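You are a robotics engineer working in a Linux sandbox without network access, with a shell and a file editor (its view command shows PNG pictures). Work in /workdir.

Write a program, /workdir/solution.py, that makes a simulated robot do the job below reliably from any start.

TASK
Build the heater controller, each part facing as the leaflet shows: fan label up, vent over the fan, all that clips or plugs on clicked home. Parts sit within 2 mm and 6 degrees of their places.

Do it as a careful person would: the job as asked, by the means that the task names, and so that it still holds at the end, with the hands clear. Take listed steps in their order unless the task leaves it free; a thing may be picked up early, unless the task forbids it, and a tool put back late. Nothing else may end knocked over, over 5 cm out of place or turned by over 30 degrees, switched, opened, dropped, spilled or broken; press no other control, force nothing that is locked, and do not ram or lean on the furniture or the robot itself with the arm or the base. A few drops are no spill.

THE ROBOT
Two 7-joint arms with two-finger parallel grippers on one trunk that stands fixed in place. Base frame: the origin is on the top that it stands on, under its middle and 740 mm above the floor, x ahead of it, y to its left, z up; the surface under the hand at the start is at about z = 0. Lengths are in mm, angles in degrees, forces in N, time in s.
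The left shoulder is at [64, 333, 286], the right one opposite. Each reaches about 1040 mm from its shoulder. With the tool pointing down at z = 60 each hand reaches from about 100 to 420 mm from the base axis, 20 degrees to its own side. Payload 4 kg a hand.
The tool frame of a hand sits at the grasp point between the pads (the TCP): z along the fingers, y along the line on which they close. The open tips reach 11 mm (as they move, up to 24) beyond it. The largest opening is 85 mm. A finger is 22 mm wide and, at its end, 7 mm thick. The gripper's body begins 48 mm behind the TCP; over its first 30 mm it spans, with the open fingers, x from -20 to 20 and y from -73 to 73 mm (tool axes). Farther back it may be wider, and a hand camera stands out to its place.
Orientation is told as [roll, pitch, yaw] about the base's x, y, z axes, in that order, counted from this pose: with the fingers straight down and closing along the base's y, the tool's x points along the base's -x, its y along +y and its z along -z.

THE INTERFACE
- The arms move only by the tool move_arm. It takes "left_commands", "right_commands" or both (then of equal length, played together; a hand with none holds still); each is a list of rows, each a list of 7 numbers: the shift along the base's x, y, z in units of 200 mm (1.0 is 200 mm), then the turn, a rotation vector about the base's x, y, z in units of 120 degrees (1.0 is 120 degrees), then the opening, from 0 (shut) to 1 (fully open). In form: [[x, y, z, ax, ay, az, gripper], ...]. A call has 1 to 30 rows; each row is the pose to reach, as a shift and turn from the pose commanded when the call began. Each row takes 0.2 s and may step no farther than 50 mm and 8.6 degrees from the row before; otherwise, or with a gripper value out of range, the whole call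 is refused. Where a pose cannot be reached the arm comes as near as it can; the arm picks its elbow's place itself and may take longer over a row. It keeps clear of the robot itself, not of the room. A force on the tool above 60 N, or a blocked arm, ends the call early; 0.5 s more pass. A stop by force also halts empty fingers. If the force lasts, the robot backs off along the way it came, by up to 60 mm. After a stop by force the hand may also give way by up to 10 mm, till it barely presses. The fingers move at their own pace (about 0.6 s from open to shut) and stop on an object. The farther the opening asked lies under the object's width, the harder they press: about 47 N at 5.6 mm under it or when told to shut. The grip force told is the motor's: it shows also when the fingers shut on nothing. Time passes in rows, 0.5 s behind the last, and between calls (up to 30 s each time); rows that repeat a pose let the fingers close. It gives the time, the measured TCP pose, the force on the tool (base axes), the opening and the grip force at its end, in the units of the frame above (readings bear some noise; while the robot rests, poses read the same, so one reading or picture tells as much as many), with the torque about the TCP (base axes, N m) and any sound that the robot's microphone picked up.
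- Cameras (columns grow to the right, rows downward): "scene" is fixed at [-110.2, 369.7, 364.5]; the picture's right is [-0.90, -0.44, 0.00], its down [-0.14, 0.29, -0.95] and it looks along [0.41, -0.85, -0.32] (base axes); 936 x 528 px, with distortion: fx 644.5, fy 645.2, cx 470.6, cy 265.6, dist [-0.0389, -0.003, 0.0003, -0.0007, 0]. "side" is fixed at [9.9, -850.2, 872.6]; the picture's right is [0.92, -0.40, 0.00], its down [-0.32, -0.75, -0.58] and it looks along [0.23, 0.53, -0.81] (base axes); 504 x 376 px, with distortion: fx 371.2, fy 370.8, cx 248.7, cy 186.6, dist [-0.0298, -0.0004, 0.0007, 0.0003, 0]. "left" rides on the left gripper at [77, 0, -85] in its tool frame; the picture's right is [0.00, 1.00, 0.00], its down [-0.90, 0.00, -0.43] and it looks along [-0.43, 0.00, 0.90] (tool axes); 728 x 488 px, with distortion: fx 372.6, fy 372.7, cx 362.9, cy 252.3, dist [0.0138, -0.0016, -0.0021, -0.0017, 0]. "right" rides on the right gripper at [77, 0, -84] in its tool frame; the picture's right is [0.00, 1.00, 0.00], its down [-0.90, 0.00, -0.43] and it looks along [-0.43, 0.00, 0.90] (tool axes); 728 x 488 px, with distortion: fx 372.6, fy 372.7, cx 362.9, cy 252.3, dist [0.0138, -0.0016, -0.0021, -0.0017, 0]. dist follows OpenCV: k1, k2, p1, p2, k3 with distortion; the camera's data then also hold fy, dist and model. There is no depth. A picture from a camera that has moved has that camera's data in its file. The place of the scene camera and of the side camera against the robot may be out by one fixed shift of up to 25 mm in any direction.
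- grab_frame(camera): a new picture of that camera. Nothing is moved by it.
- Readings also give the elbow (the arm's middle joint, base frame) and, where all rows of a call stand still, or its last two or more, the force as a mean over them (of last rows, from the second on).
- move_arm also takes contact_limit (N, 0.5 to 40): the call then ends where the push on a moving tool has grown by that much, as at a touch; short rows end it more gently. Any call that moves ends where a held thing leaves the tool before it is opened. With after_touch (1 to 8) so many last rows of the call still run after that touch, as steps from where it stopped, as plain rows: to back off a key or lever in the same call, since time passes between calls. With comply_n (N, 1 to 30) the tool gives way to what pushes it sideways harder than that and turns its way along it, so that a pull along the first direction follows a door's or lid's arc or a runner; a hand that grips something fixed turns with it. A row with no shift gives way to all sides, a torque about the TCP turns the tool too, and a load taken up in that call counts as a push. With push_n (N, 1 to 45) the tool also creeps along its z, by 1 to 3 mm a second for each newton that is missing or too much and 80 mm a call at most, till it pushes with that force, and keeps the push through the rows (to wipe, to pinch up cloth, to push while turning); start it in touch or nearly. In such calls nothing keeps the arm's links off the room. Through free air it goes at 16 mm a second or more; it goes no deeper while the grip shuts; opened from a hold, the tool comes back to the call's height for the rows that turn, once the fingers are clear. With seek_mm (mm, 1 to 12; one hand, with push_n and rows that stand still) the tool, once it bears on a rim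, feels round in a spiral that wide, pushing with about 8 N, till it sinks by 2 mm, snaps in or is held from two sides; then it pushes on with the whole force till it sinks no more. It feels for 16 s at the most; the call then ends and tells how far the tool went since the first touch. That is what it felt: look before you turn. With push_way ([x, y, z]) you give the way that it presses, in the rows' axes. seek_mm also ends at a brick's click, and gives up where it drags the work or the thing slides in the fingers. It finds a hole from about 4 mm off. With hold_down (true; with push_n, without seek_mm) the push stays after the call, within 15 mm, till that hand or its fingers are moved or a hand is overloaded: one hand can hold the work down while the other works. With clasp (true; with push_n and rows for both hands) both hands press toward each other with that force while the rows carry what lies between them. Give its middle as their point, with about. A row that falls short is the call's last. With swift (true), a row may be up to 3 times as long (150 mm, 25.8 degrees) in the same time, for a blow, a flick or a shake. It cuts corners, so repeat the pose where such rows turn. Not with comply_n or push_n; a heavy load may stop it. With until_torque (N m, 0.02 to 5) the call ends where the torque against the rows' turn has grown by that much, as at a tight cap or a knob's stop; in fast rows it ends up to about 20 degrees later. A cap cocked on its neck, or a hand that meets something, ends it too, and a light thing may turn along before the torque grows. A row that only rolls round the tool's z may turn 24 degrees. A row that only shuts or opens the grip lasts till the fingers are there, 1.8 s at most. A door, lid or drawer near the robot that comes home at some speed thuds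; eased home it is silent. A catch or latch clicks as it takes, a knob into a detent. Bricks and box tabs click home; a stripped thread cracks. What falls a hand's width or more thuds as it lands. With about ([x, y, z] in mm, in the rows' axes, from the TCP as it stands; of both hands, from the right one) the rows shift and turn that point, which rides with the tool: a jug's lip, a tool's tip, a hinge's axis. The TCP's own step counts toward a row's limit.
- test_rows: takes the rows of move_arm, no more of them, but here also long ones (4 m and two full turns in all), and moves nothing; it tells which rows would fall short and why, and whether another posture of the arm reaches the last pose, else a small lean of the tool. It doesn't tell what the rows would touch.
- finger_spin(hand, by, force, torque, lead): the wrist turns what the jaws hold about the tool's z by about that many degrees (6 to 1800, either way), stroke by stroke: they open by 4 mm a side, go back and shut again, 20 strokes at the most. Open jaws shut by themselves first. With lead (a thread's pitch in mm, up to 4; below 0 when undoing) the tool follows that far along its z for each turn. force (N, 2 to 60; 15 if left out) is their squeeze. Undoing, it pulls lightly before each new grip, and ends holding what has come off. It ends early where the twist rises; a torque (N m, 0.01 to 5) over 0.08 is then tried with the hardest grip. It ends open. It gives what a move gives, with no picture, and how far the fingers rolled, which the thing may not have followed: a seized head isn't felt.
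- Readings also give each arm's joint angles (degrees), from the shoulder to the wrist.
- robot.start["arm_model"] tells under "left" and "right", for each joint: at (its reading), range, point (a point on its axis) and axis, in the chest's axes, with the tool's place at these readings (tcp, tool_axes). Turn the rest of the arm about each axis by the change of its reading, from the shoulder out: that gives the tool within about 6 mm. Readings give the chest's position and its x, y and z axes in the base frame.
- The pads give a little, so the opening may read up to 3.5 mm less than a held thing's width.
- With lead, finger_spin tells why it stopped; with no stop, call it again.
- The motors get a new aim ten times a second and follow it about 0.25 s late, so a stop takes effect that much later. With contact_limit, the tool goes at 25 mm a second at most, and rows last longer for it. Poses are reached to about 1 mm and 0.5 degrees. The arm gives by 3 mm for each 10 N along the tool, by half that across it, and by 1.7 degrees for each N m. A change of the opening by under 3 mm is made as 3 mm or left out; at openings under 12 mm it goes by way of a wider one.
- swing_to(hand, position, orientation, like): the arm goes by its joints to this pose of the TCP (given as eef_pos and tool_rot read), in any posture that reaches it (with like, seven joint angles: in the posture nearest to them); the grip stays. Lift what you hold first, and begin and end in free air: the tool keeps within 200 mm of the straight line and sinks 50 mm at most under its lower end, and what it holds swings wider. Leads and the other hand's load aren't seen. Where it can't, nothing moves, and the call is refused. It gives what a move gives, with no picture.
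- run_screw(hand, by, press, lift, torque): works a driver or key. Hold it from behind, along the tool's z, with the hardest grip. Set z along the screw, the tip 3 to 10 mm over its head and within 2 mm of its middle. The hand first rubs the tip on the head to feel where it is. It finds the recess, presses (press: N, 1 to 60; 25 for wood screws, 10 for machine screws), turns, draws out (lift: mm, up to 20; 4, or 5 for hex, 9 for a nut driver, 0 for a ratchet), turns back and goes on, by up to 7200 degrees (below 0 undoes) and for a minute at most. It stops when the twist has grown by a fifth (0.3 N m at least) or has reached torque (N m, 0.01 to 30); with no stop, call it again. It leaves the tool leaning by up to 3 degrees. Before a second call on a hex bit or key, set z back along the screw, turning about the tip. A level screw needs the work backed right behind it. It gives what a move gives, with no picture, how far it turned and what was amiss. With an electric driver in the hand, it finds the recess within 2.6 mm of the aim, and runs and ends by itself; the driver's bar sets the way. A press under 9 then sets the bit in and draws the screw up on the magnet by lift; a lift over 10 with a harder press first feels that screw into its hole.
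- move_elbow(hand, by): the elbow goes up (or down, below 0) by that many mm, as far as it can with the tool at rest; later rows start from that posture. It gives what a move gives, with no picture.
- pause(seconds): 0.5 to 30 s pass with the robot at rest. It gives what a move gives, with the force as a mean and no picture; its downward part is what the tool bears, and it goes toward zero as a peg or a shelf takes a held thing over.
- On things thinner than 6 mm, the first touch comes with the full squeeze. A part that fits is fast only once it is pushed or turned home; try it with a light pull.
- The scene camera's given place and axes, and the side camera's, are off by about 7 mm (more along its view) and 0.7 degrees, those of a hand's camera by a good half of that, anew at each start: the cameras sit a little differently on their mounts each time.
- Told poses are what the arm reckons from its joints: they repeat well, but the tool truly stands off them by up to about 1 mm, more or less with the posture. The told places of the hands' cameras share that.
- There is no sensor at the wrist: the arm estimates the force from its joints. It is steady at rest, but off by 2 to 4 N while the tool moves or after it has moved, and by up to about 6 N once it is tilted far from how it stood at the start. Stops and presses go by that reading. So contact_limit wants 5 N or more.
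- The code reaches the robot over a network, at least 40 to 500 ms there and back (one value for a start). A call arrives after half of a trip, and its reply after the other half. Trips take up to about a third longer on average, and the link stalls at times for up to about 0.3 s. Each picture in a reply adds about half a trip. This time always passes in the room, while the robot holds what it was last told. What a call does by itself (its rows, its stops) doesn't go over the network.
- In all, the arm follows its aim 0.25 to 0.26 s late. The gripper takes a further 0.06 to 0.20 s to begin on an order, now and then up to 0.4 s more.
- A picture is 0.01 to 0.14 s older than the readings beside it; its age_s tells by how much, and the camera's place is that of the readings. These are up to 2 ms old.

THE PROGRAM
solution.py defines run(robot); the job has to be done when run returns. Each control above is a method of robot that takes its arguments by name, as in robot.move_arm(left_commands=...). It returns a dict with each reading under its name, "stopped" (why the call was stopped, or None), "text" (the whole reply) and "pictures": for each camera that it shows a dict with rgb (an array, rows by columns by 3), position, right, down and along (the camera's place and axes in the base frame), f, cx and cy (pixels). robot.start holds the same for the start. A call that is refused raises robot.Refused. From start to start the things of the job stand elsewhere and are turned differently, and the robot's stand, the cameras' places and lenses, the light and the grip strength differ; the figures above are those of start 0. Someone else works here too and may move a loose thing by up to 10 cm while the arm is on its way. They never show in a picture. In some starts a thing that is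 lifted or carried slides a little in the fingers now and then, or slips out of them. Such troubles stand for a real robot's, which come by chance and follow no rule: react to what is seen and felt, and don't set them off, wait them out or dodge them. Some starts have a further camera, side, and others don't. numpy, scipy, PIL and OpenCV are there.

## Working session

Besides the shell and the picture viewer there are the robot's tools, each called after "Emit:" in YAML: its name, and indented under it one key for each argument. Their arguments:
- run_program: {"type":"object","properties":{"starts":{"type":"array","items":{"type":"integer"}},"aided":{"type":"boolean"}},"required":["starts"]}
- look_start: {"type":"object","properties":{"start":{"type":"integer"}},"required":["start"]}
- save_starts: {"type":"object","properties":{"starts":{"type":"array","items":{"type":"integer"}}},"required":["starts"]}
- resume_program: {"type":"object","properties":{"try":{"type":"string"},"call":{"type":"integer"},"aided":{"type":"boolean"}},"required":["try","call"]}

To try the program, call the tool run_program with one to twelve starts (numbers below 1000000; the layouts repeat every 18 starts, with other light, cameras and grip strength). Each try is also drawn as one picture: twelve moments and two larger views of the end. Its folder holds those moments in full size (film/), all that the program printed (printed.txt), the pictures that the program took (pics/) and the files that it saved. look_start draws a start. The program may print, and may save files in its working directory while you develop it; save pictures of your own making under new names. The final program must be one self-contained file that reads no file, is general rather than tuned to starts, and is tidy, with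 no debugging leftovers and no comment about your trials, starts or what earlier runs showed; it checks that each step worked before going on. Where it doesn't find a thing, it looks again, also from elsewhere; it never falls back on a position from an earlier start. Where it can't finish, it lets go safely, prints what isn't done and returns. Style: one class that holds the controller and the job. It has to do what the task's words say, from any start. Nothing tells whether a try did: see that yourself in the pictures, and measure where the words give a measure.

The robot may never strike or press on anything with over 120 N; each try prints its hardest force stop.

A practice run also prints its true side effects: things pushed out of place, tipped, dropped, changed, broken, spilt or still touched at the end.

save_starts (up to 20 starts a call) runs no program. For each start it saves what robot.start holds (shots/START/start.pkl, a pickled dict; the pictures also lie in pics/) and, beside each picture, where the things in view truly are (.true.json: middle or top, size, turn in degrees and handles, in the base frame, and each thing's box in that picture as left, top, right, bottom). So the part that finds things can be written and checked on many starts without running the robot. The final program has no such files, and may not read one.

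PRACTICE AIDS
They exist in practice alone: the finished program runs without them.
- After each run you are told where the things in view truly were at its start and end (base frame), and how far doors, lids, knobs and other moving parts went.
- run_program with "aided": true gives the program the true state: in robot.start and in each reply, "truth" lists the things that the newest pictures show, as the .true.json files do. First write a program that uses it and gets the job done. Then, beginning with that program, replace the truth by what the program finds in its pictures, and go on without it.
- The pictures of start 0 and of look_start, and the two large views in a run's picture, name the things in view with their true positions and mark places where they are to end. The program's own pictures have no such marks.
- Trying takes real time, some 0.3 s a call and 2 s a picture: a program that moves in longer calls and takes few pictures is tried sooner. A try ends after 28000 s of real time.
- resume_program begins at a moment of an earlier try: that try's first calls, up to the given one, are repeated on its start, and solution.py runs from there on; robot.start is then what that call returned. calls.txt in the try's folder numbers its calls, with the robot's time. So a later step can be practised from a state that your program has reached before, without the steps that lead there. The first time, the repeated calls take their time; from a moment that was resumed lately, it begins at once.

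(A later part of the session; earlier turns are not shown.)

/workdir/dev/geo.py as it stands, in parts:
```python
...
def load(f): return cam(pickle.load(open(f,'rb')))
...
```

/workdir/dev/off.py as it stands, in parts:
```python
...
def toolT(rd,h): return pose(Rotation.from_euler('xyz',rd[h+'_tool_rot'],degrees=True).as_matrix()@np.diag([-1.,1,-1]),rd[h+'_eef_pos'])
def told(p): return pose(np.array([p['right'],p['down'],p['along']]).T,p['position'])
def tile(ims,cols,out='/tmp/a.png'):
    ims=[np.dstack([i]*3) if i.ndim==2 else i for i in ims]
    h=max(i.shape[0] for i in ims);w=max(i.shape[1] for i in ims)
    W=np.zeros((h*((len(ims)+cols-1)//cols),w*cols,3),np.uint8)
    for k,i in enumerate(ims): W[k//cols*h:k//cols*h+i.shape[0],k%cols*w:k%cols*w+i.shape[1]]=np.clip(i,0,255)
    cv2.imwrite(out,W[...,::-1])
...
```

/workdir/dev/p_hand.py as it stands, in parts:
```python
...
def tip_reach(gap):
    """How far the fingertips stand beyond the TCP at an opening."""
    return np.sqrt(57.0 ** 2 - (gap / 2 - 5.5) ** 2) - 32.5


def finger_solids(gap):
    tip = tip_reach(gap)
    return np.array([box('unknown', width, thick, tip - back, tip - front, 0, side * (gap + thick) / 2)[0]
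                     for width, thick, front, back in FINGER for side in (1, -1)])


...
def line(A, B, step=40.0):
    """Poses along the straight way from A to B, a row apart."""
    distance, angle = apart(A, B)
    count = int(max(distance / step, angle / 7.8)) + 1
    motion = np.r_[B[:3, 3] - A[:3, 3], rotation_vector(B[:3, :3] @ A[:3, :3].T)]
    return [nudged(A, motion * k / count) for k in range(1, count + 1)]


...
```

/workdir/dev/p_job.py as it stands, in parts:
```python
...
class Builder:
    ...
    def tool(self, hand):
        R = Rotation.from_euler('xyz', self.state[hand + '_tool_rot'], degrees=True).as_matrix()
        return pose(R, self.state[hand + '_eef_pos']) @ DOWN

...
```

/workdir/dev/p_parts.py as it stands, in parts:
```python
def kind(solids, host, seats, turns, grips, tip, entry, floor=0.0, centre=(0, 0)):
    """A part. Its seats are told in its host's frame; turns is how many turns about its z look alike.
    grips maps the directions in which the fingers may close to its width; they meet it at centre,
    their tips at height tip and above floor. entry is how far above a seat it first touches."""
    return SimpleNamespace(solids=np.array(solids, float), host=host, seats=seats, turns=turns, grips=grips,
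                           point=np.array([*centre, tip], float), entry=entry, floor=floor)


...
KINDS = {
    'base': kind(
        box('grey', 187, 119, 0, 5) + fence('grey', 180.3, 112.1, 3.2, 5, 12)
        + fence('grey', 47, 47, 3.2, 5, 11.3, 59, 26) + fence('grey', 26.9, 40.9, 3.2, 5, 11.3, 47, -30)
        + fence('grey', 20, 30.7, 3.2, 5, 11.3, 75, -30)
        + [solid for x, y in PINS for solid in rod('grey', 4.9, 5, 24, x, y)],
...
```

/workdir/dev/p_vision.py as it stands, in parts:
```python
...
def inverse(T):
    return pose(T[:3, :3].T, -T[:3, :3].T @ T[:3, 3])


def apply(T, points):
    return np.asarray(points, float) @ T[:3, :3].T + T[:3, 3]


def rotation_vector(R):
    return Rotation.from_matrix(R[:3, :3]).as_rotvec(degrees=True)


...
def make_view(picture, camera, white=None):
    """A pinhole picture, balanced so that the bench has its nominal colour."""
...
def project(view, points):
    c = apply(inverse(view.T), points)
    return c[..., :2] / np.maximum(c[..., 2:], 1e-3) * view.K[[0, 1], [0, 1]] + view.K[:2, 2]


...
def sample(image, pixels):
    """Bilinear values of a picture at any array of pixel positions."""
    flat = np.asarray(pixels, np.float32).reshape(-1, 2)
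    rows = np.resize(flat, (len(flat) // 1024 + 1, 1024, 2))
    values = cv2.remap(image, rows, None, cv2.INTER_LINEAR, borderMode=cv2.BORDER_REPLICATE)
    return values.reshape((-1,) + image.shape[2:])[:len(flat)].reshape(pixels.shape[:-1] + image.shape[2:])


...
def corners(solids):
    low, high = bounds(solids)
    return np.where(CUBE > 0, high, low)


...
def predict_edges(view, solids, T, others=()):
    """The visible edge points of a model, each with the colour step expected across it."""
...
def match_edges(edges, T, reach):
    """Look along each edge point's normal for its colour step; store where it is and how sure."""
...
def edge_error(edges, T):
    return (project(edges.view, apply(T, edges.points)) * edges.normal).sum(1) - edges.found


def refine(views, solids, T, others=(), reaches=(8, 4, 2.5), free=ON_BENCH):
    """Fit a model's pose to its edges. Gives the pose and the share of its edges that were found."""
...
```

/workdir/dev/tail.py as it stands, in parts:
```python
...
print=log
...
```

```bash
cd /workdir && cat dev/p_hand.py dev/tail.py dev/x1.py dev/build.py dev/dry.py dev/off.py
```

```text
# ---------------------------------------------------------------- the robot's shape and reach

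SHOULDERS = {'left': np.array([60.0, 330, 286]), 'right': np.array([60.0, -330, 286])}
UPPER_ARM, FOREARM, WRIST = 420.8, 314.3, 309.5
POSTS = np.array(rod('unknown', 100, 0, 340, 60, 330) + rod('unknown', 100, 0, 340, 60, -330)
                 + rod('unknown', 94, 0, 62) + rod('unknown', 72, 62, 92) + box('unknown', 182, 54, 88, 114, -15)
                 + box('unknown', 110, 44, 114, 420, -105))
SPARE = 8.0
DOWN = pose(np.diag([-1.0, 1.0, -1.0]))
# A finger's pieces: width, thickness, and the distances of both ends from the tip.
FINGER = [(22, 7, 0, 13), (22, 13, 13, 40), (28, 28, 40, 56), (28, 36, 50, 66)]


def tip_reach(gap):
    """How far the fingertips stand beyond the TCP at an opening."""
    return np.sqrt(57.0 ** 2 - (gap / 2 - 5.5) ** 2) - 32.5


def finger_solids(gap):
    tip = tip_reach(gap)
    return np.array([box('unknown', width, thick, tip - back, tip - front, 0, side * (gap + thick) / 2)[0]
                     for width, thick, front, back in FINGER for side in (1, -1)])


def skin(solid, spacing):
    """Points all over a solid's surface."""
    steps = [np.linspace(-1, 1, int(np.ceil(2 * half / spacing)) + 1) for half in solid[3:6]]
    unit = np.stack(np.meshgrid(*steps), -1).reshape(-1, 3)
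    unit = unit[np.abs(unit).max(1) == 1]
    if solid[6]:
        unit[:, :2] /= np.maximum(np.linalg.norm(unit[:, :2], axis=1, keepdims=True), 1)
    return solid[:3] + unit * solid[3:6]


@lru_cache(maxsize=None)
def hand_points(gap):
    """The surface of the gripper with its camera and wrist, in the tool frame."""
    body = (box('unknown', 42, max(gap + 62, 130), -78, tip_reach(gap) - 55) + box('unknown', 62, 112, -105, -77)
            + rod('unknown', 84, -142, -103) + rod('unknown', 98, -358, -140)
            + box('unknown', 74, 38, -140, -79, 67) + box('unknown', 28, 42, -125, -82, -42)
            + box('unknown', 42, 94, -172, -138, 59))
    spacings = [2.5] * 2 + [4] * 2 + [7] * 4 + [14] * len(body)
    return np.concatenate([skin(s, d) for s, d in zip(np.r_[finger_solids(gap), body], spacings)])


@lru_cache(maxsize=None)
def grasp_points(width):
    """The room that the hand needs to close on, or open from, a part of this width."""
    return np.concatenate([hand_points(round(width + SPARE))] + [skin(s, 2.5) for s in finger_solids(width)[:2]])


@lru_cache(maxsize=None)
def part_points(name):
    return np.concatenate([skin(s, max(4, s[3:6].max() / 10)) for s in KINDS[name].solids[:2]])


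def stance(position, yaw, tilt=0.0):
    """A tool pose; tilt leans the hand about the line on which it closes, raising its camera."""
    return shift(*position) @ turn('z', yaw) @ DOWN @ turn('y', tilt)


def yaw_of(T):
    return heading(T[:3, 1]) - 90


def tilt_of(T):
    return np.degrees(np.arctan2(T[2, 0], -T[2, 2]))


def wrist_of(hand, T):
    """The wrist as seen from the shoulder, and the hand's roll from the middle of its range."""
    wrist = T[:3, 3] - WRIST * T[:3, 2] - SHOULDERS[hand]
    return wrist, wrap(yaw_of(T) - heading(wrist) - 180)


def strain(hand, T):
    """A cost that grows near the ends of the arm's range and is infinite beyond them."""
    wrist, roll = wrist_of(hand, T)
    span, out = np.linalg.norm(wrist), np.hypot(*wrist[:2])
    if not 246 < span < 730 or out < 150 or abs(roll) > 166 or abs(heading(wrist)) > 140:
        return np.inf
    rise = np.arctan2(wrist[2], out) + np.arccos((UPPER_ARM ** 2 + span ** 2 - FOREARM ** 2) / (2 * UPPER_ARM * span))
    forearm = wrist - UPPER_ARM * np.append(np.cos(rise) * wrist[:2] / out, np.sin(rise))
    bend = np.degrees(np.arccos(np.clip(forearm @ T[:3, 2] / FOREARM, -1, 1)))
    if bend > 114:
        return np.inf
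    return (max(0, 275 - span) / 12 + max(0, span - 695) / 15 + max(0, abs(roll) - 135) / 20
            + max(0, bend - 100) / 10 + abs(roll) / 900)


def line(A, B, step=40.0):
    """Poses along the straight way from A to B, a row apart."""
    distance, angle = apart(A, B)
    count = int(max(distance / step, angle / 7.8)) + 1
    motion = np.r_[B[:3, 3] - A[:3, 3], rotation_vector(B[:3, :3] @ A[:3, :3].T)]
    return [nudged(A, motion * k / count) for k in range(1, count + 1)]


def sweep(hand, A, B, per_row=1):
    """Poses from A to B round the shoulder, turning the hand the way that its range allows."""
    ends = []
    for T in (A, B):
        wrist, roll = wrist_of(hand, T)
        out = T[:3, 3] - SHOULDERS[hand]
        ends.append(np.array([np.hypot(*out[:2]), heading(out), T[2, 3], heading(wrist) + roll + 180, tilt_of(T)]))
    a, change = ends[0], ends[1] - ends[0]
    length = np.linalg.norm([change[0], np.radians(change[1]) * max(a[0], ends[1][0]), change[2]])
    count = per_row * (int(max(length / 42, np.hypot(*change[3:]) / 7.6)) + 1)
    poses = []
    for k in range(1, count + 1):
        radius, azimuth, z, yaw, tilt = a + change * k / count
        poses.append(stance(round_shoulder(hand, radius, azimuth, z), yaw, tilt))
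    return poses


def route(hand, A, B, points, maps):
    """Rows from A to B, up, across and down again, that keep the given tool points clear; or None."""
    middle = np.mean([heading(T[:3, 3] - SHOULDERS[hand]) for T in (A, B)])
    roll = np.mean([wrist_of(hand, T)[1] for T in (A, B)])
    for least in (len(maps), 2, 1):
        for lift in (0, 20, 45, 80, 130, 200, 300):
            z = min(A[2, 3], B[2, 3]) + lift
            a, b = (shift(z=max(0, z - T[2, 3])) @ T for T in (A, B))
            height = max(a[2, 3], b[2, 3])
            if least == len(maps) and lift > 130:
                break
            for stops in [[a, b]] + [[a, stance(round_shoulder(hand, radius, middle, height), middle + roll + 180), b]
                                     for radius in (400, 300, 520)]:
                way = [P for ends in zip(stops, stops[1:]) for P in sweep(hand, *ends, 4)]
                if all(room(maps, apply(P, points), 12) >= least and np.isfinite(strain(hand, P)) for P in way[2:]):
                    rise, sink = (line(U, V) if apart(U, V)[0] > 1 else [] for U, V in ((A, a), (b, B)))
                    return rise + rise[-1:] + way[3::4] + [b] * bool(sink) + sink
    return None


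def round_shoulder(hand, radius, azimuth, z):
    return np.append(SHOULDERS[hand][:2] + radius * turn('z', azimuth)[:2, 0], z)


def grasps(kind, T, tilts):
    """Tool poses that take a part as it lies, each with its closing direction, tilt and offset."""
    level = max(0.0, apply(T, corners(kind.solids))[:, 2].min()) + (kind.floor if T[2, 2] > 0.9 else 0)
    point = apply(T, kind.point)
    for direction, width in kind.grips.items():
        closing = (T @ turn('z', direction))[:3, 0]
        if abs(closing[2]) > 0.12:
            continue
        for tilt in tilts:
            P = stance(point, heading(closing) - 90, tilt)
            # A leaning finger slides along its end, and then rises, till its low corner is clear.
            sine = P[2, 0]
            slide = np.clip((level + 1.4 - point[2]) / abs(sine) + 11, 0, 6) * np.sign(tilt) if abs(tilt) > 20 else 0
            for offset in (0, 3.5, -3.5) if abs(tilt) < 20 and kind.turns == 2 else (0,):
                lack = max(0.0, level + 1.4 + 11 * abs(sine) - (slide + offset) * sine - point[2])
                yield SimpleNamespace(direction=direction, tilt=tilt, offset=offset, width=width,
                                      P=shift(z=lack) @ P @ shift(slide + offset, 0, -tip_reach(width)))


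def rolls(take, T):
    """By how much the hand may roll a part before setting it down, and how upright it is then."""
    for roll in (0, 90, -90):
        upright = round((stance((0, 0, 0), 0, take.tilt + roll) @ inverse(take.P) @ T)[2, 2])
        if -46 < take.tilt + roll < 58 and (roll == 0 or upright > T[2, 2] + 0.5):
            yield roll, upright


# ---------------------------------------------------------------- the lie of the land

CELL, GRID_CORNER, GRID_SHAPE = 1.5, np.array([-330.0, -1200.0]), (840, 1600)
MARGINS = (1, 2, 4, 8)


def grid_points(every):
    """Points on the bench in the middle of blocks of the height map's cells."""
    i, j = np.meshgrid(*(np.arange(0, n, every) + (every - 1) / 2 for n in GRID_SHAPE), indexing='ij')
    return np.dstack([GRID_CORNER[0] + CELL * i, GRID_CORNER[1] + CELL * j, 0 * i])


def foreign_heights(views, scene):
    """A height map of all that is neither bench nor a known thing: other work, leaflets, the wall."""
    points = grid_points(4)
    free, taken = np.zeros((2,) + points.shape[:2], bool)
    for view in views:
        bench = cv2.morphologyEx(view.bench.astype(np.uint8), cv2.MORPH_OPEN, np.ones((3, 3), np.uint8))
        _, labels, stats, _ = cv2.connectedComponentsWithStats(bench, connectivity=4)
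        verdict = np.where((bench > 0) & (stats[labels, 4] > 3000), 1, 2) * ~hidden(view, view.blind + scene, 4)
        verdict = cv2.remap(verdict.astype(np.uint8), project(view, points).astype(np.float32), None,
                            cv2.INTER_NEAREST)
        free |= verdict == 1
        taken |= verdict == 2
    taken = cv2.morphologyEx((taken & ~free).astype(np.uint8), cv2.MORPH_OPEN, np.ones((3, 3), np.uint8)) > 0
    # The bench is narrowest from its front to the wall, and leaflets lean back that way.
    _, labels, stats, _ = cv2.connectedComponentsWithStats(free.astype(np.uint8))
    top = points[labels == 1 + stats[1:, 4].argmax()]
    back = min((turn('z', a)[:3, 0] for a in range(-88, 90)), key=lambda u: np.ptp(top @ u))
    _, labels, stats, _ = cv2.connectedComponentsWithStats(taken.astype(np.uint8))
    large = taken & (stats[labels, 4] * (4 * CELL) ** 2 > 50000) & (points @ back > 150)
    heights, run = np.where(taken & ~large, 60.0, 0.0), large
    for step in range(1, 28):
        heights[run] = 20 + 2.0 * 4 * CELL * step
        i, j = np.round(back[:2] * step).astype(int)
        run = run & ~np.roll(free, (i, j), (0, 1))
    heights = np.minimum(heights, 305)
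    heights[points @ back > (top @ back).max()] = 2000
    heights = cv2.dilate(heights.astype(np.float32), np.ones((3, 3), np.uint8))
    on_bench = cv2.morphologyEx(free.astype(np.uint8), cv2.MORPH_CLOSE, np.ones((41, 41), np.uint8)) > 0
    return cv2.resize(heights, GRID_SHAPE[::-1], interpolation=cv2.INTER_NEAREST), on_bench


def terrain(ground, scene):
    """Height maps of the ground with things on it, grown sideways by each of the margins."""
    outlines = [apply(T, outline_points(solid)) for solids, T in scene for solid in solids]
    heights = np.zeros_like(ground)
    for points in sorted(outlines, key=lambda p: p[:, 2].max()):
        cells = np.round((points[:, :2] - GRID_CORNER)[:, ::-1] / CELL * 16).astype(np.int32)
        cv2.fillConvexPoly(heights, cv2.convexHull(cells), float(points[:, 2].max()), shift=4)
    maps, heights = [], np.maximum(heights, ground)
    for step in range(1, MARGINS[-1] + 1):
        if step > 1:
            heights = cv2.dilate(heights, cv2.getStructuringElement(cv2.MORPH_RECT if step % 2 else cv2.MORPH_CROSS, (3, 3)))
        if step in MARGINS:
            maps.append(heights)
    return maps


def room(maps, points, above=0.8):
    """With how many of the margins the points stay over the terrain."""
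    i, j = np.clip(np.round((points[:, :2] - GRID_CORNER) / CELL), 0, np.array(GRID_SHAPE) - 1).astype(int).T
    return next((k for k, heights in enumerate(maps) if (points[:, 2] < heights[i, j] + above).any()), len(maps))
import pickle, traceback, time as _time, builtins
np.set_printoptions(suppress=True, precision=2, linewidth=200)
_log=open('log.txt','w')
def log(*a): builtins.print(*a,file=_log,flush=True)
print=log
def _draw(v,solids,T,others,size=420,pad=25):
    c=project(v,apply(T,corners(solids))); lo=np.clip(c.min(0)-pad,0,v.size-20).astype(int); hi=np.clip(c.max(0)+pad,lo+19,v.size).astype(int)
    s=size/max(hi-lo)
    im=cv2.resize(np.clip(v.rgb[lo[1]:hi[1],lo[0]:hi[0]],0,255).astype(np.uint8),None,fx=s,fy=s,interpolation=cv2.INTER_CUBIC)
    try:
        e=predict_edges(v,solids,T,others); at=project(v,apply(T,e.points)); match_edges(e,T,2.5); er=edge_error(e,T)
        for p,w,r in zip(at,e.weight,er):
            q=(p-lo+.5)*s-.5; cv2.circle(im,(int(q[0]*16),int(q[1]*16)),16,(0,255,255) if w>.5 and abs(r)<.7 else (255,0,255),-1,cv2.LINE_AA,4)
    except Exception: pass
    return im
def x6(D): return np.r_[D[:3,3],rotation_vector(D)]
class Spy:
    def __init__(s,r): s.r=r; s.start=r.start; s.Refused=r.Refused; s.n=0; s.pic=None
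    def __getattr__(s,k):
        f=getattr(s.r,k)
        def g(**kw):
            s.n+=1; r=f(**kw)
            if k=='grab_frame': s.pic=r['pictures'][kw['camera']]
            if k=='test_rows' and 'fall short' in ' '.join(r): log('   test_rows:',r['text'][:260].replace('\n',' '))
            if k=='move_arm':
                h='left' if 'left_commands' in kw else 'right'; o={a:b for a,b in kw.items() if 'commands' not in a}
                extra={a:b for a,b in r.items() if not a.startswith(('left_','right_','chest')) and a not in('text','pictures','stopped','t','truth')}
                if r['stopped'] or extra or 'push_n' in o or 'out of reach' in r['text']:
                    log(f'   #{s.n} t={r["t"]}',o,r[h+'_eef_pos'],'F',r[h+'_force'],'gap',r[h+'_finger_gap'],'STOP:',r['stopped'],extra,'SHORT' if 'out of reach' in r['text'] else '')
            return r
        return g
class Dev(Builder):
    k=0
    def look(self,hand):
        v=super().look(hand); Dev.k+=1; v.k=Dev.k
        p=dict(self.robot.pic); p['rgb']=cv2.imencode('.png',p['rgb'])[1]
        pickle.dump(dict(pic=p,state={k:x for k,x in self.state.items() if k not in('pictures','arm_model')},hand=hand,mount=self.mount,white=v.white,fixtures=self.fixtures,
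            things=[(t.name,t.T,t.seated) for t in self.things],held=self.held and (next(i for i,t in enumerate(self.things) if t is self.held.thing),self.held.T)),open(f'v{v.k:03d}.pkl','wb'))
        return v
    def survey(self):
        super().survey()
        log('survey',[(t.name,round(float(t.score),2),len(t.sightings)) for t in self.things]); log({h:x6(m) for h,m in self.mount.items()})
        pickle.dump((self.ground,self.on_bench),open('ground.pkl','wb'))
    def save(self,tag,v,solids,T,others): cv2.imwrite(f'o{v.k:03d}_{tag}.png',_draw(v,solids,T,others)[...,::-1])
    def trace(self,what,*a):
        if what=='refit':
            th,v,T,others,q,s=a; log(f'  v{v.k} refit {th.name} q={q:.2f} s={s:.2f} d',T[:3,3]-th.T[:3,3],round(float(rotation_vector(T@inverse(th.T))[2]),2),'at',T[:3,3]); self.save(th.name,v,th.kind.solids,T,others)
        elif what=='plan':
            p=a[0]; t=p.take; log(f'PLAN #{self.robot.n} t={self.state["t"]} {p.thing.name} {t.hand} dir={t.direction} tilt={t.tilt} cost={p.cost:.1f}','direct spin %d'%p.spin if p.direct else 'stage roll %d'%p.roll,t.P[:3,3].round(),'->',p.goal[:3,3].round())
        elif what=='held':
            th,v=a; H=self.tool(v.hand); T0=H@self.held.T; R=H[:3,:3]; Z=np.zeros(3)
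            ax=[np.r_[R[:,0],Z],np.r_[R[:,1],Z],np.r_[R[:,2],Z],np.r_[Z,R[:,1]],np.r_[Z,R[:,0]],np.r_[Z,R[:,2]]]
            for idx in ((0,1),(0,1,2),(0,1,2,3)):
                T,q=refine([v],th.kind.solids,T0,self.scene(),(8,4,2.5,2),[ax[i] for i in idx])
                log(f'  v{v.k} held {th.name} {idx} q={q:.2f}',R.T@(T[:3,3]-T0[:3,3]),R.T@rotation_vector(T@inverse(T0)),'gap',self.state[v.hand+'_finger_gap'])
                if len(idx)==2: self.save('held',v,th.kind.solids,T,self.scene())
        elif what=='seated':
            th,v=a; self.refit(self.named(th.kind.host)[0],v,WITH_HEIGHT); o=self.scene(th)
            T,q=refine([v],th.kind.solids,th.T,o,(6,3,2),np.eye(6)[[0,1,2]+[5]*(th.kind.turns<9)]); log(f'  v{v.k} seated {th.name} q={q:.2f}',T[:3,3]-th.T[:3,3]); self.save('seated',v,th.kind.solids,T,o)
        else: log(' ',what,*a)
def run(robot):
    t=_time.time(); b=Dev(Spy(robot))
    try: b.build()
    except Exception: log(traceback.format_exc())
    log('END t',b.state['t'],'real',round(_time.time()-t),'calls',b.robot.n)
def _press(self,hand,goal,kind):
    f0=self.force(hand); out=[]; z=kind.entry+2; z0=z
    step=lambda dz,**k: self.play(hand,[shift(z=dz)@self.tool(hand)],**k)
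    for i in range(30):
        h=self.tool(hand)[2,3]-goal[2,3]
        dz=-4 if kind.entry-4>h>5 and (self.force(hand)-f0)[2]<3 else -1.5
        step(dz); f=self.force(hand)-f0; d=self.tool(hand)[:3,3]-goal[:3,3]
        out.append(f'{d[2]:.1f}:{f[2]:.0f}'+('' if np.hypot(*f[:2])<4 else f'({f[0]:.0f},{f[1]:.0f})')+('*' if 'click' in self.state['text'] else ''))
        if f[2]>42 or (d[2]<0.8 and f[2]>12 and 'click' in ''.join(out).replace('*','click')) or d[2]<-4: break
    log('  press',' '.join(out),'xy',d[:2],'gap',self.state[hand+'_finger_gap'])
    for i in range(2):
        f=self.force(hand)-f0; self.play(hand,[shift(*(f*GIVE))@self.tool(hand)]*2)
    log('  eased',self.tool(hand)[:3,3]-goal[:3,3],self.force(hand)-f0)
Dev.press=_press
import sys
src=''.join(open('/workdir/dev/p_%s.py'%n).read() for n in ('head','parts','vision','find','hand','job'))
for t in sys.argv[1:]: src+='\n\n'+open('/workdir/dev/%s.py'%t).read()
open('/workdir/solution.py','w').write(src)
import sys,pickle,time
exec(''.join(open('dev/p_%s.py'%n).read() for n in ('head','parts','vision','find','hand','job')))
np.set_printoptions(suppress=True,precision=1)
class Fake:
    class Refused(Exception): pass
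    def __init__(s,st): s.start={k:v for k,v in st.items() if k!='pictures'}; s.st=dict(s.start); s.rows=0
    def test_rows(s,**k): return {}
    def move_arm(s,**k):
        h='left' if 'left_commands' in k else 'right'; rows=np.array(k[h+'_commands']); s.rows+=len(rows)+3
        R=Rotation.from_rotvec(np.r_[[[0,0,0]],rows[:,3:6]]*120,degrees=True)
        assert np.degrees((R[1:]*R[:-1].inv()).magnitude()).max()<8.6 and np.linalg.norm(np.diff(np.r_[[[0,0,0]],rows[:,:3]],axis=0),axis=1).max()<.25
        st=dict(s.st); st[h+'_eef_pos']=np.array(st[h+'_eef_pos'])+rows[-1,:3]*200
        st[h+'_tool_rot']=(R[-1]*Rotation.from_euler('xyz',st[h+'_tool_rot'],degrees=True)).as_euler('xyz',degrees=True); st[h+'_finger_gap']=rows[-1,6]*85; st['stopped']=None
        s.st=st; return st
class Dry(Builder):
    def survey(s):
        s.ground,free,th=pickle.load(open(f'/tmp/world{s.n}.pkl','rb')); s.on_bench=free
        for h in HANDS: T=s.tool(h); s.follow(h,line(T,stance(T[:3,3],heading(wrist_of(h,T)[0])+300)))
        s.things=[SimpleNamespace(name=n,kind=KINDS[n],T=T,seated=False) for n,T in th]
    def choose(s,*a): s.last=a; return super().choose(*a)
    def look(s,h): return None
    def refit(s,*a): return True
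    def check_grip(s,*a): pass
    def press(s,hand,goal,kind): s.glide(hand,goal)
    def trace(s,w,*a):
        if w=='plan':
            p=a[0]; print(f"{p.thing.name[:3]}:{p.take.hand[0]}{p.take.tilt or ''}{'' if p.direct else '>%d'%p.roll}({p.cost:.0f})",end=' ')
for n in map(int,sys.argv[1:]):
    t=time.time(); b=Dry(Fake(pickle.load(open(f'shots/{n}/start.pkl','rb')))); b.n=n; print(n,end=': ')
    try: b.build()
    except RuntimeError as e:
        print('FAIL',e); things,seat=b.last; th=things[0]
        ends=b.options(th.kind,b.seat_pose(th,seat),SEAT_TILTS,b.maps(th)); print('  seat',b.seat_pose(th,seat)[:3,3],[(o.hand[0],o.direction,o.tilt,round(o.cost,1)) for o in ends[:6]])
        for th in things: print('  ',th.T[:3,3],round(heading(th.T[:3,2])),[(o.hand[0],o.direction,o.tilt,round(o.cost,1)) for o in b.options(th.kind,th.T,PICK_TILTS,b.maps(th)) if th.T[2,2]>.9 or abs(o.tilt)>35][:8])
        for p in sorted((p for t in things for p in b.plans(t,seat)),key=lambda p:p.cost)[:3]:
            h=p.take.hand; m=b.maps(p.thing); g=p.goal if p.goal is not None else b.free_spot(p,m)
            print('  ',h,p.take.tilt,getattr(p,'roll',None),g is not None and g[:3,3],'way',route(h,b.tool(h),shift(z=45)@p.take.P,hand_points(20),b.maps()) is not None, 'carry',g is not None and route(h,shift(z=20)@p.take.P,shift(z=30)@g,hand_points(20),m) is not None,b.tool(h)[:3,3],strain(h,b.tool(h)),strain(h,shift(z=45)@p.take.P))
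    print(' sim',round(b.robot.rows*.2),'real',round(time.time()-t))
import sys,glob,pickle,json,time
exec(''.join(open('dev/p_%s.py'%n).read() for n in ('head','parts','vision','find','hand')))
NAMES={'controller base':'base','controller board':'board','cooling fan':'fan','power module':'power','humidity sensor':'sensor','board spacer':'spacer'}
def truth(l):
    out=[]
    for f in glob.glob(f'shots/{l%18}/pics/*.true.json'):
        for t in json.load(open(f))['things']:
            if not any(t['name']==o['name'] and np.allclose(t['centre'],o['centre'],atol=2) for o in out): out.append(t)
    return out
if 0:
    import collections
    print(collections.Counter(t['name'] for l in range(18) for t in truth(l)))
    for l in range(18):
        s=pickle.load(open(f'shots/{l}/start.pkl','rb'))
        print(l,s['left_eef_pos'],s['left_tool_rot'][2],s['right_eef_pos'],s['right_tool_rot'][2],list(s['pictures']),[np.round(s['pictures'][c]['position']).tolist() for c in ('scene','side') if c in s['pictures']])
STARTS=[0,1,2,3,4,6,8,10,12,14]
def toolT(rd,h): return pose(Rotation.from_euler('xyz',rd[h+'_tool_rot'],degrees=True).as_matrix()@np.diag([-1.,1,-1]),rd[h+'_eef_pos'])
def told(p): return pose(np.array([p['right'],p['down'],p['along']]).T,p['position'])
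def tile(ims,cols,out='/tmp/a.png'):
    ims=[np.dstack([i]*3) if i.ndim==2 else i for i in ims]
    h=max(i.shape[0] for i in ims);w=max(i.shape[1] for i in ims)
    W=np.zeros((h*((len(ims)+cols-1)//cols),w*cols,3),np.uint8)
    for k,i in enumerate(ims): W[k//cols*h:k//cols*h+i.shape[0],k%cols*w:k%cols*w+i.shape[1]]=np.clip(i,0,255)
    cv2.imwrite(out,W[...,::-1])
def raw(n):
    s=pickle.load(open(f'shots/{n}/start.pkl','rb')); out=[]
    for h in('left','right'):
        for f in sorted(glob.glob(f'runs/006_start{n}/sv_{h}?.pkl')):
            p=pickle.load(open(f,'rb')); out.append((h,p,p['reading']))
    for c,p in s['pictures'].items(): out.append((c,p,s))
    return out

_P=np.array(sum([rod('unknown',100,0,340,60,y) for y in(330,-330)],[])+rod('unknown',96,0,62)+rod('unknown',72,62,92)+box('unknown',184,56,88,114,-15),float)
def fingers(g): return np.array(sum([box('unknown',24,16,-30,13,0,s*(g/2+7))+box('unknown',34,44,-90,-22,0,s*(g/2+16)) for s in (1,-1)],[]))
def views(n,hands_only=True):
    out=[]
    for c,p,rd in raw(n):
        if c not in('left','right') and hands_only: continue
        v=make_view(p,told(p)); v.told=v.T; v.hand=c; v.blind=[(POSTS,np.eye(4))]
        if c in('left','right'): v.blind.append((finger_solids(rd[c+'_finger_gap']),toolT(rd,c)))
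        out.append(v)
    return out

def alike(kind,T,ref):
    """T turned by the kind's symmetry to be nearest to ref"""
    c=[T@turn('z',a) for a in (np.arange(kind.turns)*360/kind.turns if kind.turns else np.arange(0,360,2))]
    return min(c,key=lambda c:-np.trace(c[:3,:3].T@ref[:3,:3]))
def things_of(n,V):
    D=sorted(pickle.load(open(f'/tmp/det{n}.pkl','rb')),key=lambda d:-d[0]); C=[]
    for s,name,T,iv in D:
        if s<.4: continue
        k=KINDS[name]; m=middle_of(k.solids,T)
        for c in C:
            if np.linalg.norm(c.m-m)<28:
                if c.name==name:
                    T=alike(k,T,c.T)
                    if apart(T,c.T)[1]<15: c.sightings.append((s,V[iv],T))
                break
        else: C.append(SimpleNamespace(name=name,kind=k,m=m,T=T,sightings=[(s,V[iv],T)]))
    out=[]
    for name,k in KINDS.items(): out+=[c for c in C if c.name==name][:max(1,len(k.seats))]
    return out
```

```bash
cd /workdir && ls runs/007_start0 runs/007_start8 && python3 dev/mont.py runs/007_start0/o010_held.png runs/007_start8/o010_held.png runs/007_start0/o010_base.png runs/007_start8/o010_base.png -c 4 -s 1 && cat dev/mont.py
```

```text
runs/007_start0:
calls.txt
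film
film.png
ground.pkl
log.txt
o009_spacer.png
o010_base.png
o010_held.png
o011_base.png
o011_seated.png
pics
printed.txt
solution.py
v001.pkl
v002.pkl
v003.pkl
v004.pkl
v005.pkl
v006.pkl
v007.pkl
v008.pkl
v009.pkl
v010.pkl
v011.pkl

runs/007_start8:
calls.txt
film
film.png
ground.pkl
log.txt
o009_spacer.png
o010_base.png
o010_held.png
pics
printed.txt
solution.py
v001.pkl
v002.pkl
v003.pkl
v004.pkl
v005.pkl
v006.pkl
v007.pkl
v008.pkl
v009.pkl
v010.pkl
import sys
from PIL import Image
def mont(files,out,cols=3,crop=None,scale=1):
    ims=[Image.open(f).convert('RGB') for f in files]
    if crop: ims=[i.crop(crop) for i in ims]
    if scale!=1: ims=[i.resize((int(i.width*scale),int(i.height*scale)),Image.LANCZOS) for i in ims]
    w=max(i.width for i in ims);h=max(i.height for i in ims)
    W=Image.new('RGB',(w*cols,h*((len(ims)+cols-1)//cols)))
    for k,i in enumerate(ims): W.paste(i,((k%cols)*w,(k//cols)*h))
    W.save(out)
if __name__=='__main__':
    import argparse
    a=argparse.ArgumentParser();a.add_argument('f',nargs='+');a.add_argument('-c',type=int,default=3);a.add_argument('-s',type=float,default=1);a.add_argument('-r');a.add_argument('-o',default='/tmp/a.png')
    a=a.parse_args(); mont(a.f,a.o,a.c,tuple(map(int,a.r.split(','))) if a.r else None,a.s)
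```

View /tmp/a.png

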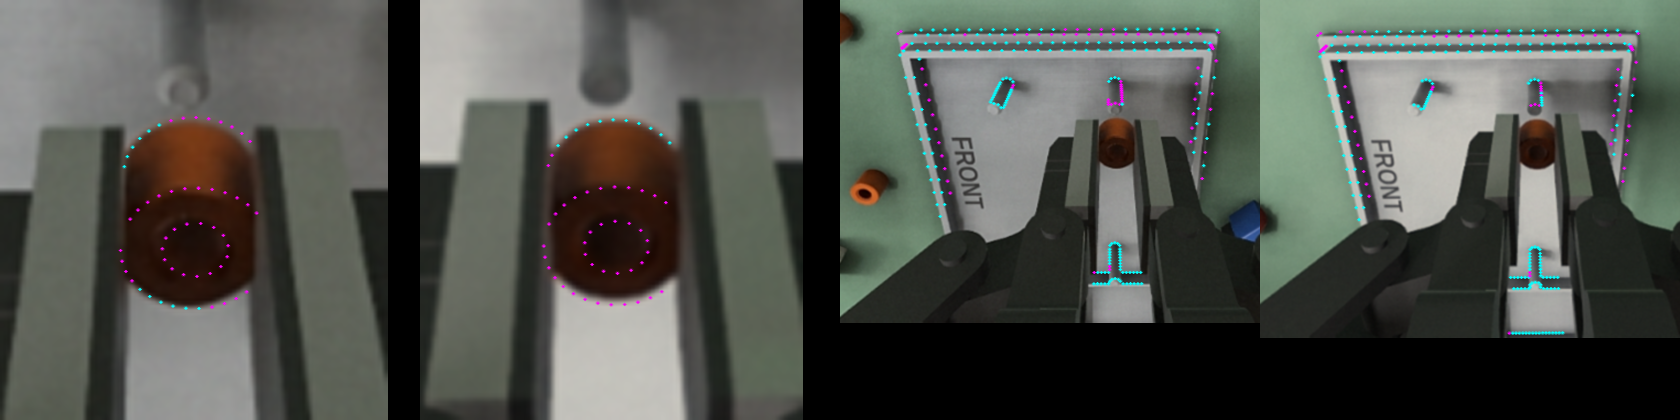

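```bash
cd /workdir && cat >> dev/off.py <<'EOF'

def vload(f):
    d=pickle.load(open(f,'rb')); p=dict(d['pic']); p['rgb']=cv2.imdecode(p['rgb'],1); h=d['hand']
    v=make_view(p,told(p)@d['mount'][h],d['white']); v.told=told(p); v.hand=h; v.tool=toolT(d['state'],h); v.gap=d['state'][h+'_finger_gap']
    v.blind=d['fixtures']+[(finger_solids(v.gap),v.tool)]; v.d=d
    v.things=[SimpleNamespace(name=n,kind=KINDS[n],T=T,seated=s) for n,T,s in d['things']]; v.held=None
    if d['held']: v.held=v.things[d['held'][0]]; v.held.T=v.tool@d['held'][1]
    return v
def others_of(v,th): return [(t.kind.solids,t.T) for t in v.things if t is not th]
def draw(v,solids,T,others,size=420,pad=25,shades=None):
    c=project(v,apply(T,corners(solids))); lo=np.clip(c.min(0)-pad,0,v.size-20).astype(int); hi=np.clip(c.max(0)+pad,lo+19,v.size).astype(int)
    s=size/max(hi-lo)
    im=cv2.resize(np.clip(v.rgb[lo[1]:hi[1],lo[0]:hi[0]],0,255).astype(np.uint8),None,fx=s,fy=s,interpolation=cv2.INTER_CUBIC)
    try:
        e=predict_edges(v,solids,T,others,*([] if shades is None else [shades])); at=project(v,apply(T,e.points)); match_edges(e,T,2.5); er=edge_error(e,T)
        for p,w,r in zip(at,e.weight,er):
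            q=(p-lo+.5)*s-.5; cv2.circle(im,(int(q[0]*16),int(q[1]*16)),16,(0,255,255) if w>.5 and abs(r)<.7 else (255,0,255) if w>.5 else (255,255,0),-1,cv2.LINE_AA,4)
    except Exception as ex: print(ex)
    return im
np.set_printoptions(suppress=True,precision=2,linewidth=200)
EOF
cat > /tmp/u1.py <<'EOF'
exec(open('dev/off.py').read())
ims=[]
for n in (0,8):
    v=vload(f'runs/007_start{n}/v010.pkl'); b=[t for t in v.things if t.name=='base'][0]
    T,q=refine([v],b.kind.solids,b.T,others_of(v,b),(12,6,3,2),np.eye(6)[[0,1,2,5]]); print(q,T[:3,3])
    T2,q=refine([v],b.kind.solids,T,others_of(v,b),(3,2,2),np.eye(6)); print(q,T2[:3,3],rotation_vector(T2@inverse(T)))
    ims.append(draw(v,b.kind.solids,T,others_of(v,b),1000)[:520])
tile(ims,1)
EOF
python3 /tmp/u1.py
```

```text
0.7191588236130291 [ 325.35 -391.88    0.15]
0.7224343020385479 [ 325.31 -391.99    0.07] [-0.1  -0.02  0.03]
0.7462333632264981 [329.57 134.14   1.14]
0.7436462645190455 [329.41 134.02   0.93] [-0.24  0.    0.09]
```

View /tmp/a.png

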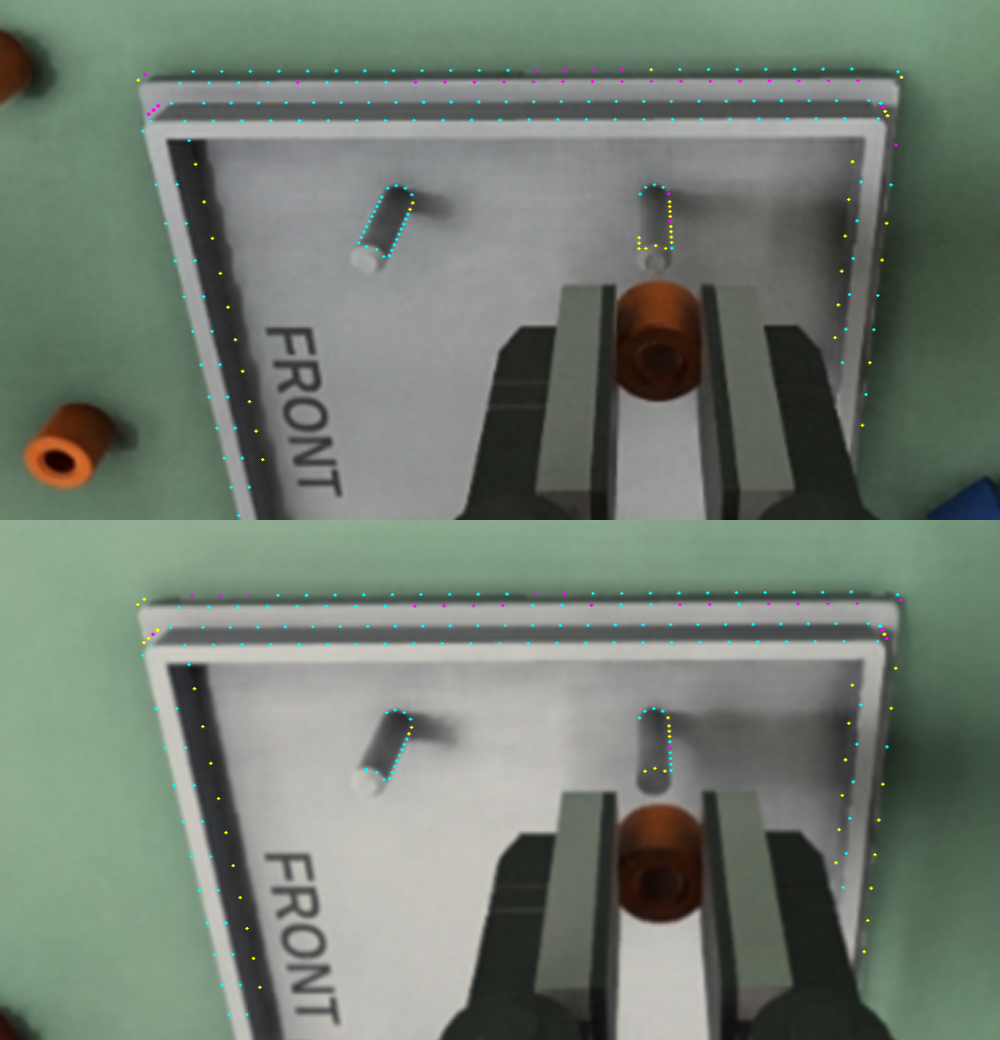

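```bash
cd /workdir && cat > /tmp/u2.py <<'EOF'
exec(open('dev/off.py').read())
ims=[]
for n in (0,8):
  for k in (6,9,10):
    v=vload(f'runs/007_start{n}/v{k:03d}.pkl'); s=finger_solids(v.gap)[:2].copy(); s[:,7]=2
    c=project(v,apply(v.tool,corners(s[:1]))); m=c.mean(0); lo=(m-[60,40]).astype(int); hi=lo+[120,110]; sc=4.5
    im=cv2.resize(np.clip(v.rgb[lo[1]:hi[1],lo[0]:hi[0]]*1.5,0,255).astype(np.uint8),None,fx=sc,fy=sc,interpolation=cv2.INTER_CUBIC)
    for p in c:
        q=(p-lo+.5)*sc-.5; cv2.circle(im,(int(q[0]*16),int(q[1]*16)),32,(255,0,255),-1,cv2.LINE_AA,4)
    ims.append(im); print(n,k,v.hand,v.gap)
tile(ims,3)
EOF
python3 /tmp/u2.py
```

```text
0 6 right 85.2
0 9 right 19.6
0 10 right 12.1
8 6 right 85.2
8 9 right 20.1
8 10 right 12.1
```

View /tmp/a.png

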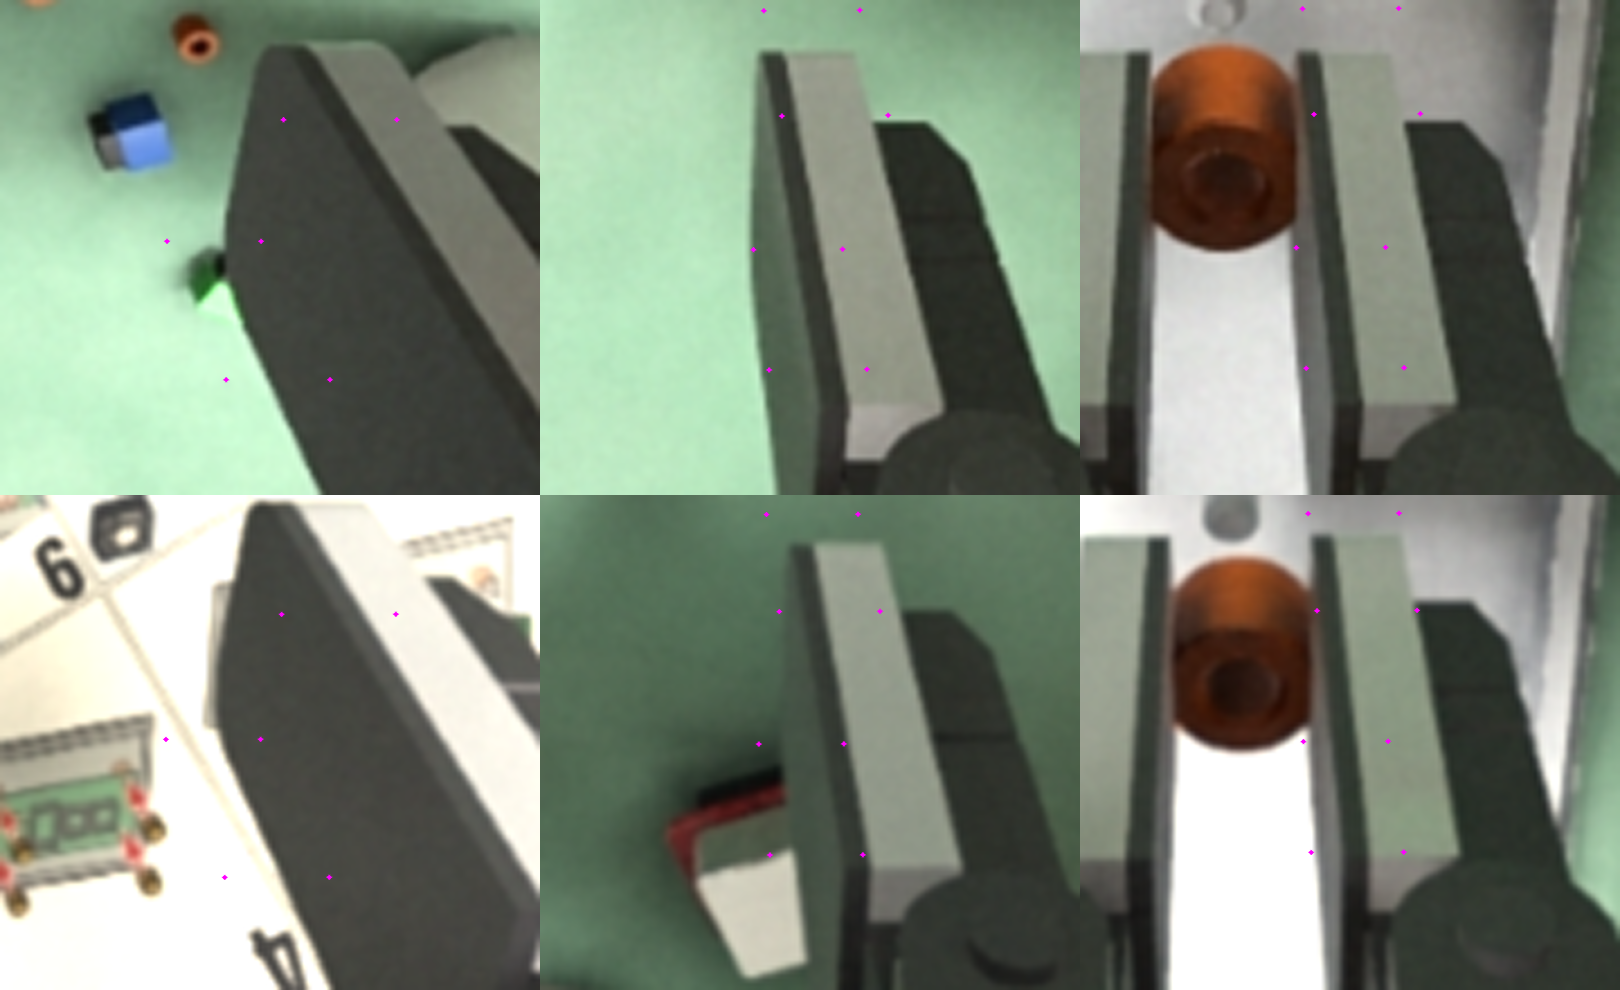

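```bash
cd /workdir && cat > /tmp/u3.py <<'EOF'
exec(open('dev/off.py').read())
# resample the plane x=11 of the tool frame (y across, z down) for several gaps
ims=[]
for n in (0,8):
  m=vload(f'runs/007_start{n}/v009.pkl').d['mount']['right']; print(np.r_[m[:3,3],rotation_vector(m)])
  for k in (6,9,10):
    v=vload(f'runs/007_start{n}/v{k:03d}.pkl'); v.T=v.told@m; g=v.gap; tip=tip_reach(g)
    for s in (-1,1):
        y,z=np.meshgrid(np.arange(-4,16,.08),np.arange(5,-48,-.08))
        P=np.dstack([0*y+11,s*(g/2+y),tip+z]); im=np.clip(sample(v.rgb,project(v,apply(v.tool,P)))*1.5,0,255).astype(np.uint8).copy()
        for yy in (0,7): cv2.line(im,(int((yy+4)/.08),0),(int((yy+4)/.08),1000),(255,0,255),1)
        for zz in (0,-37.5): cv2.line(im,(0,int((5-zz)/.08)),(1000,int((5-zz)/.08)),(255,0,255),1)
        ims.append(im)
tile(ims,6)
EOF
python3 /tmp/u3.py
```

```text
[-1.76 -3.09  3.87 -0.18  0.02  0.3 ]
[-0.5   0.02 -1.71 -0.45 -0.39  0.16]
```

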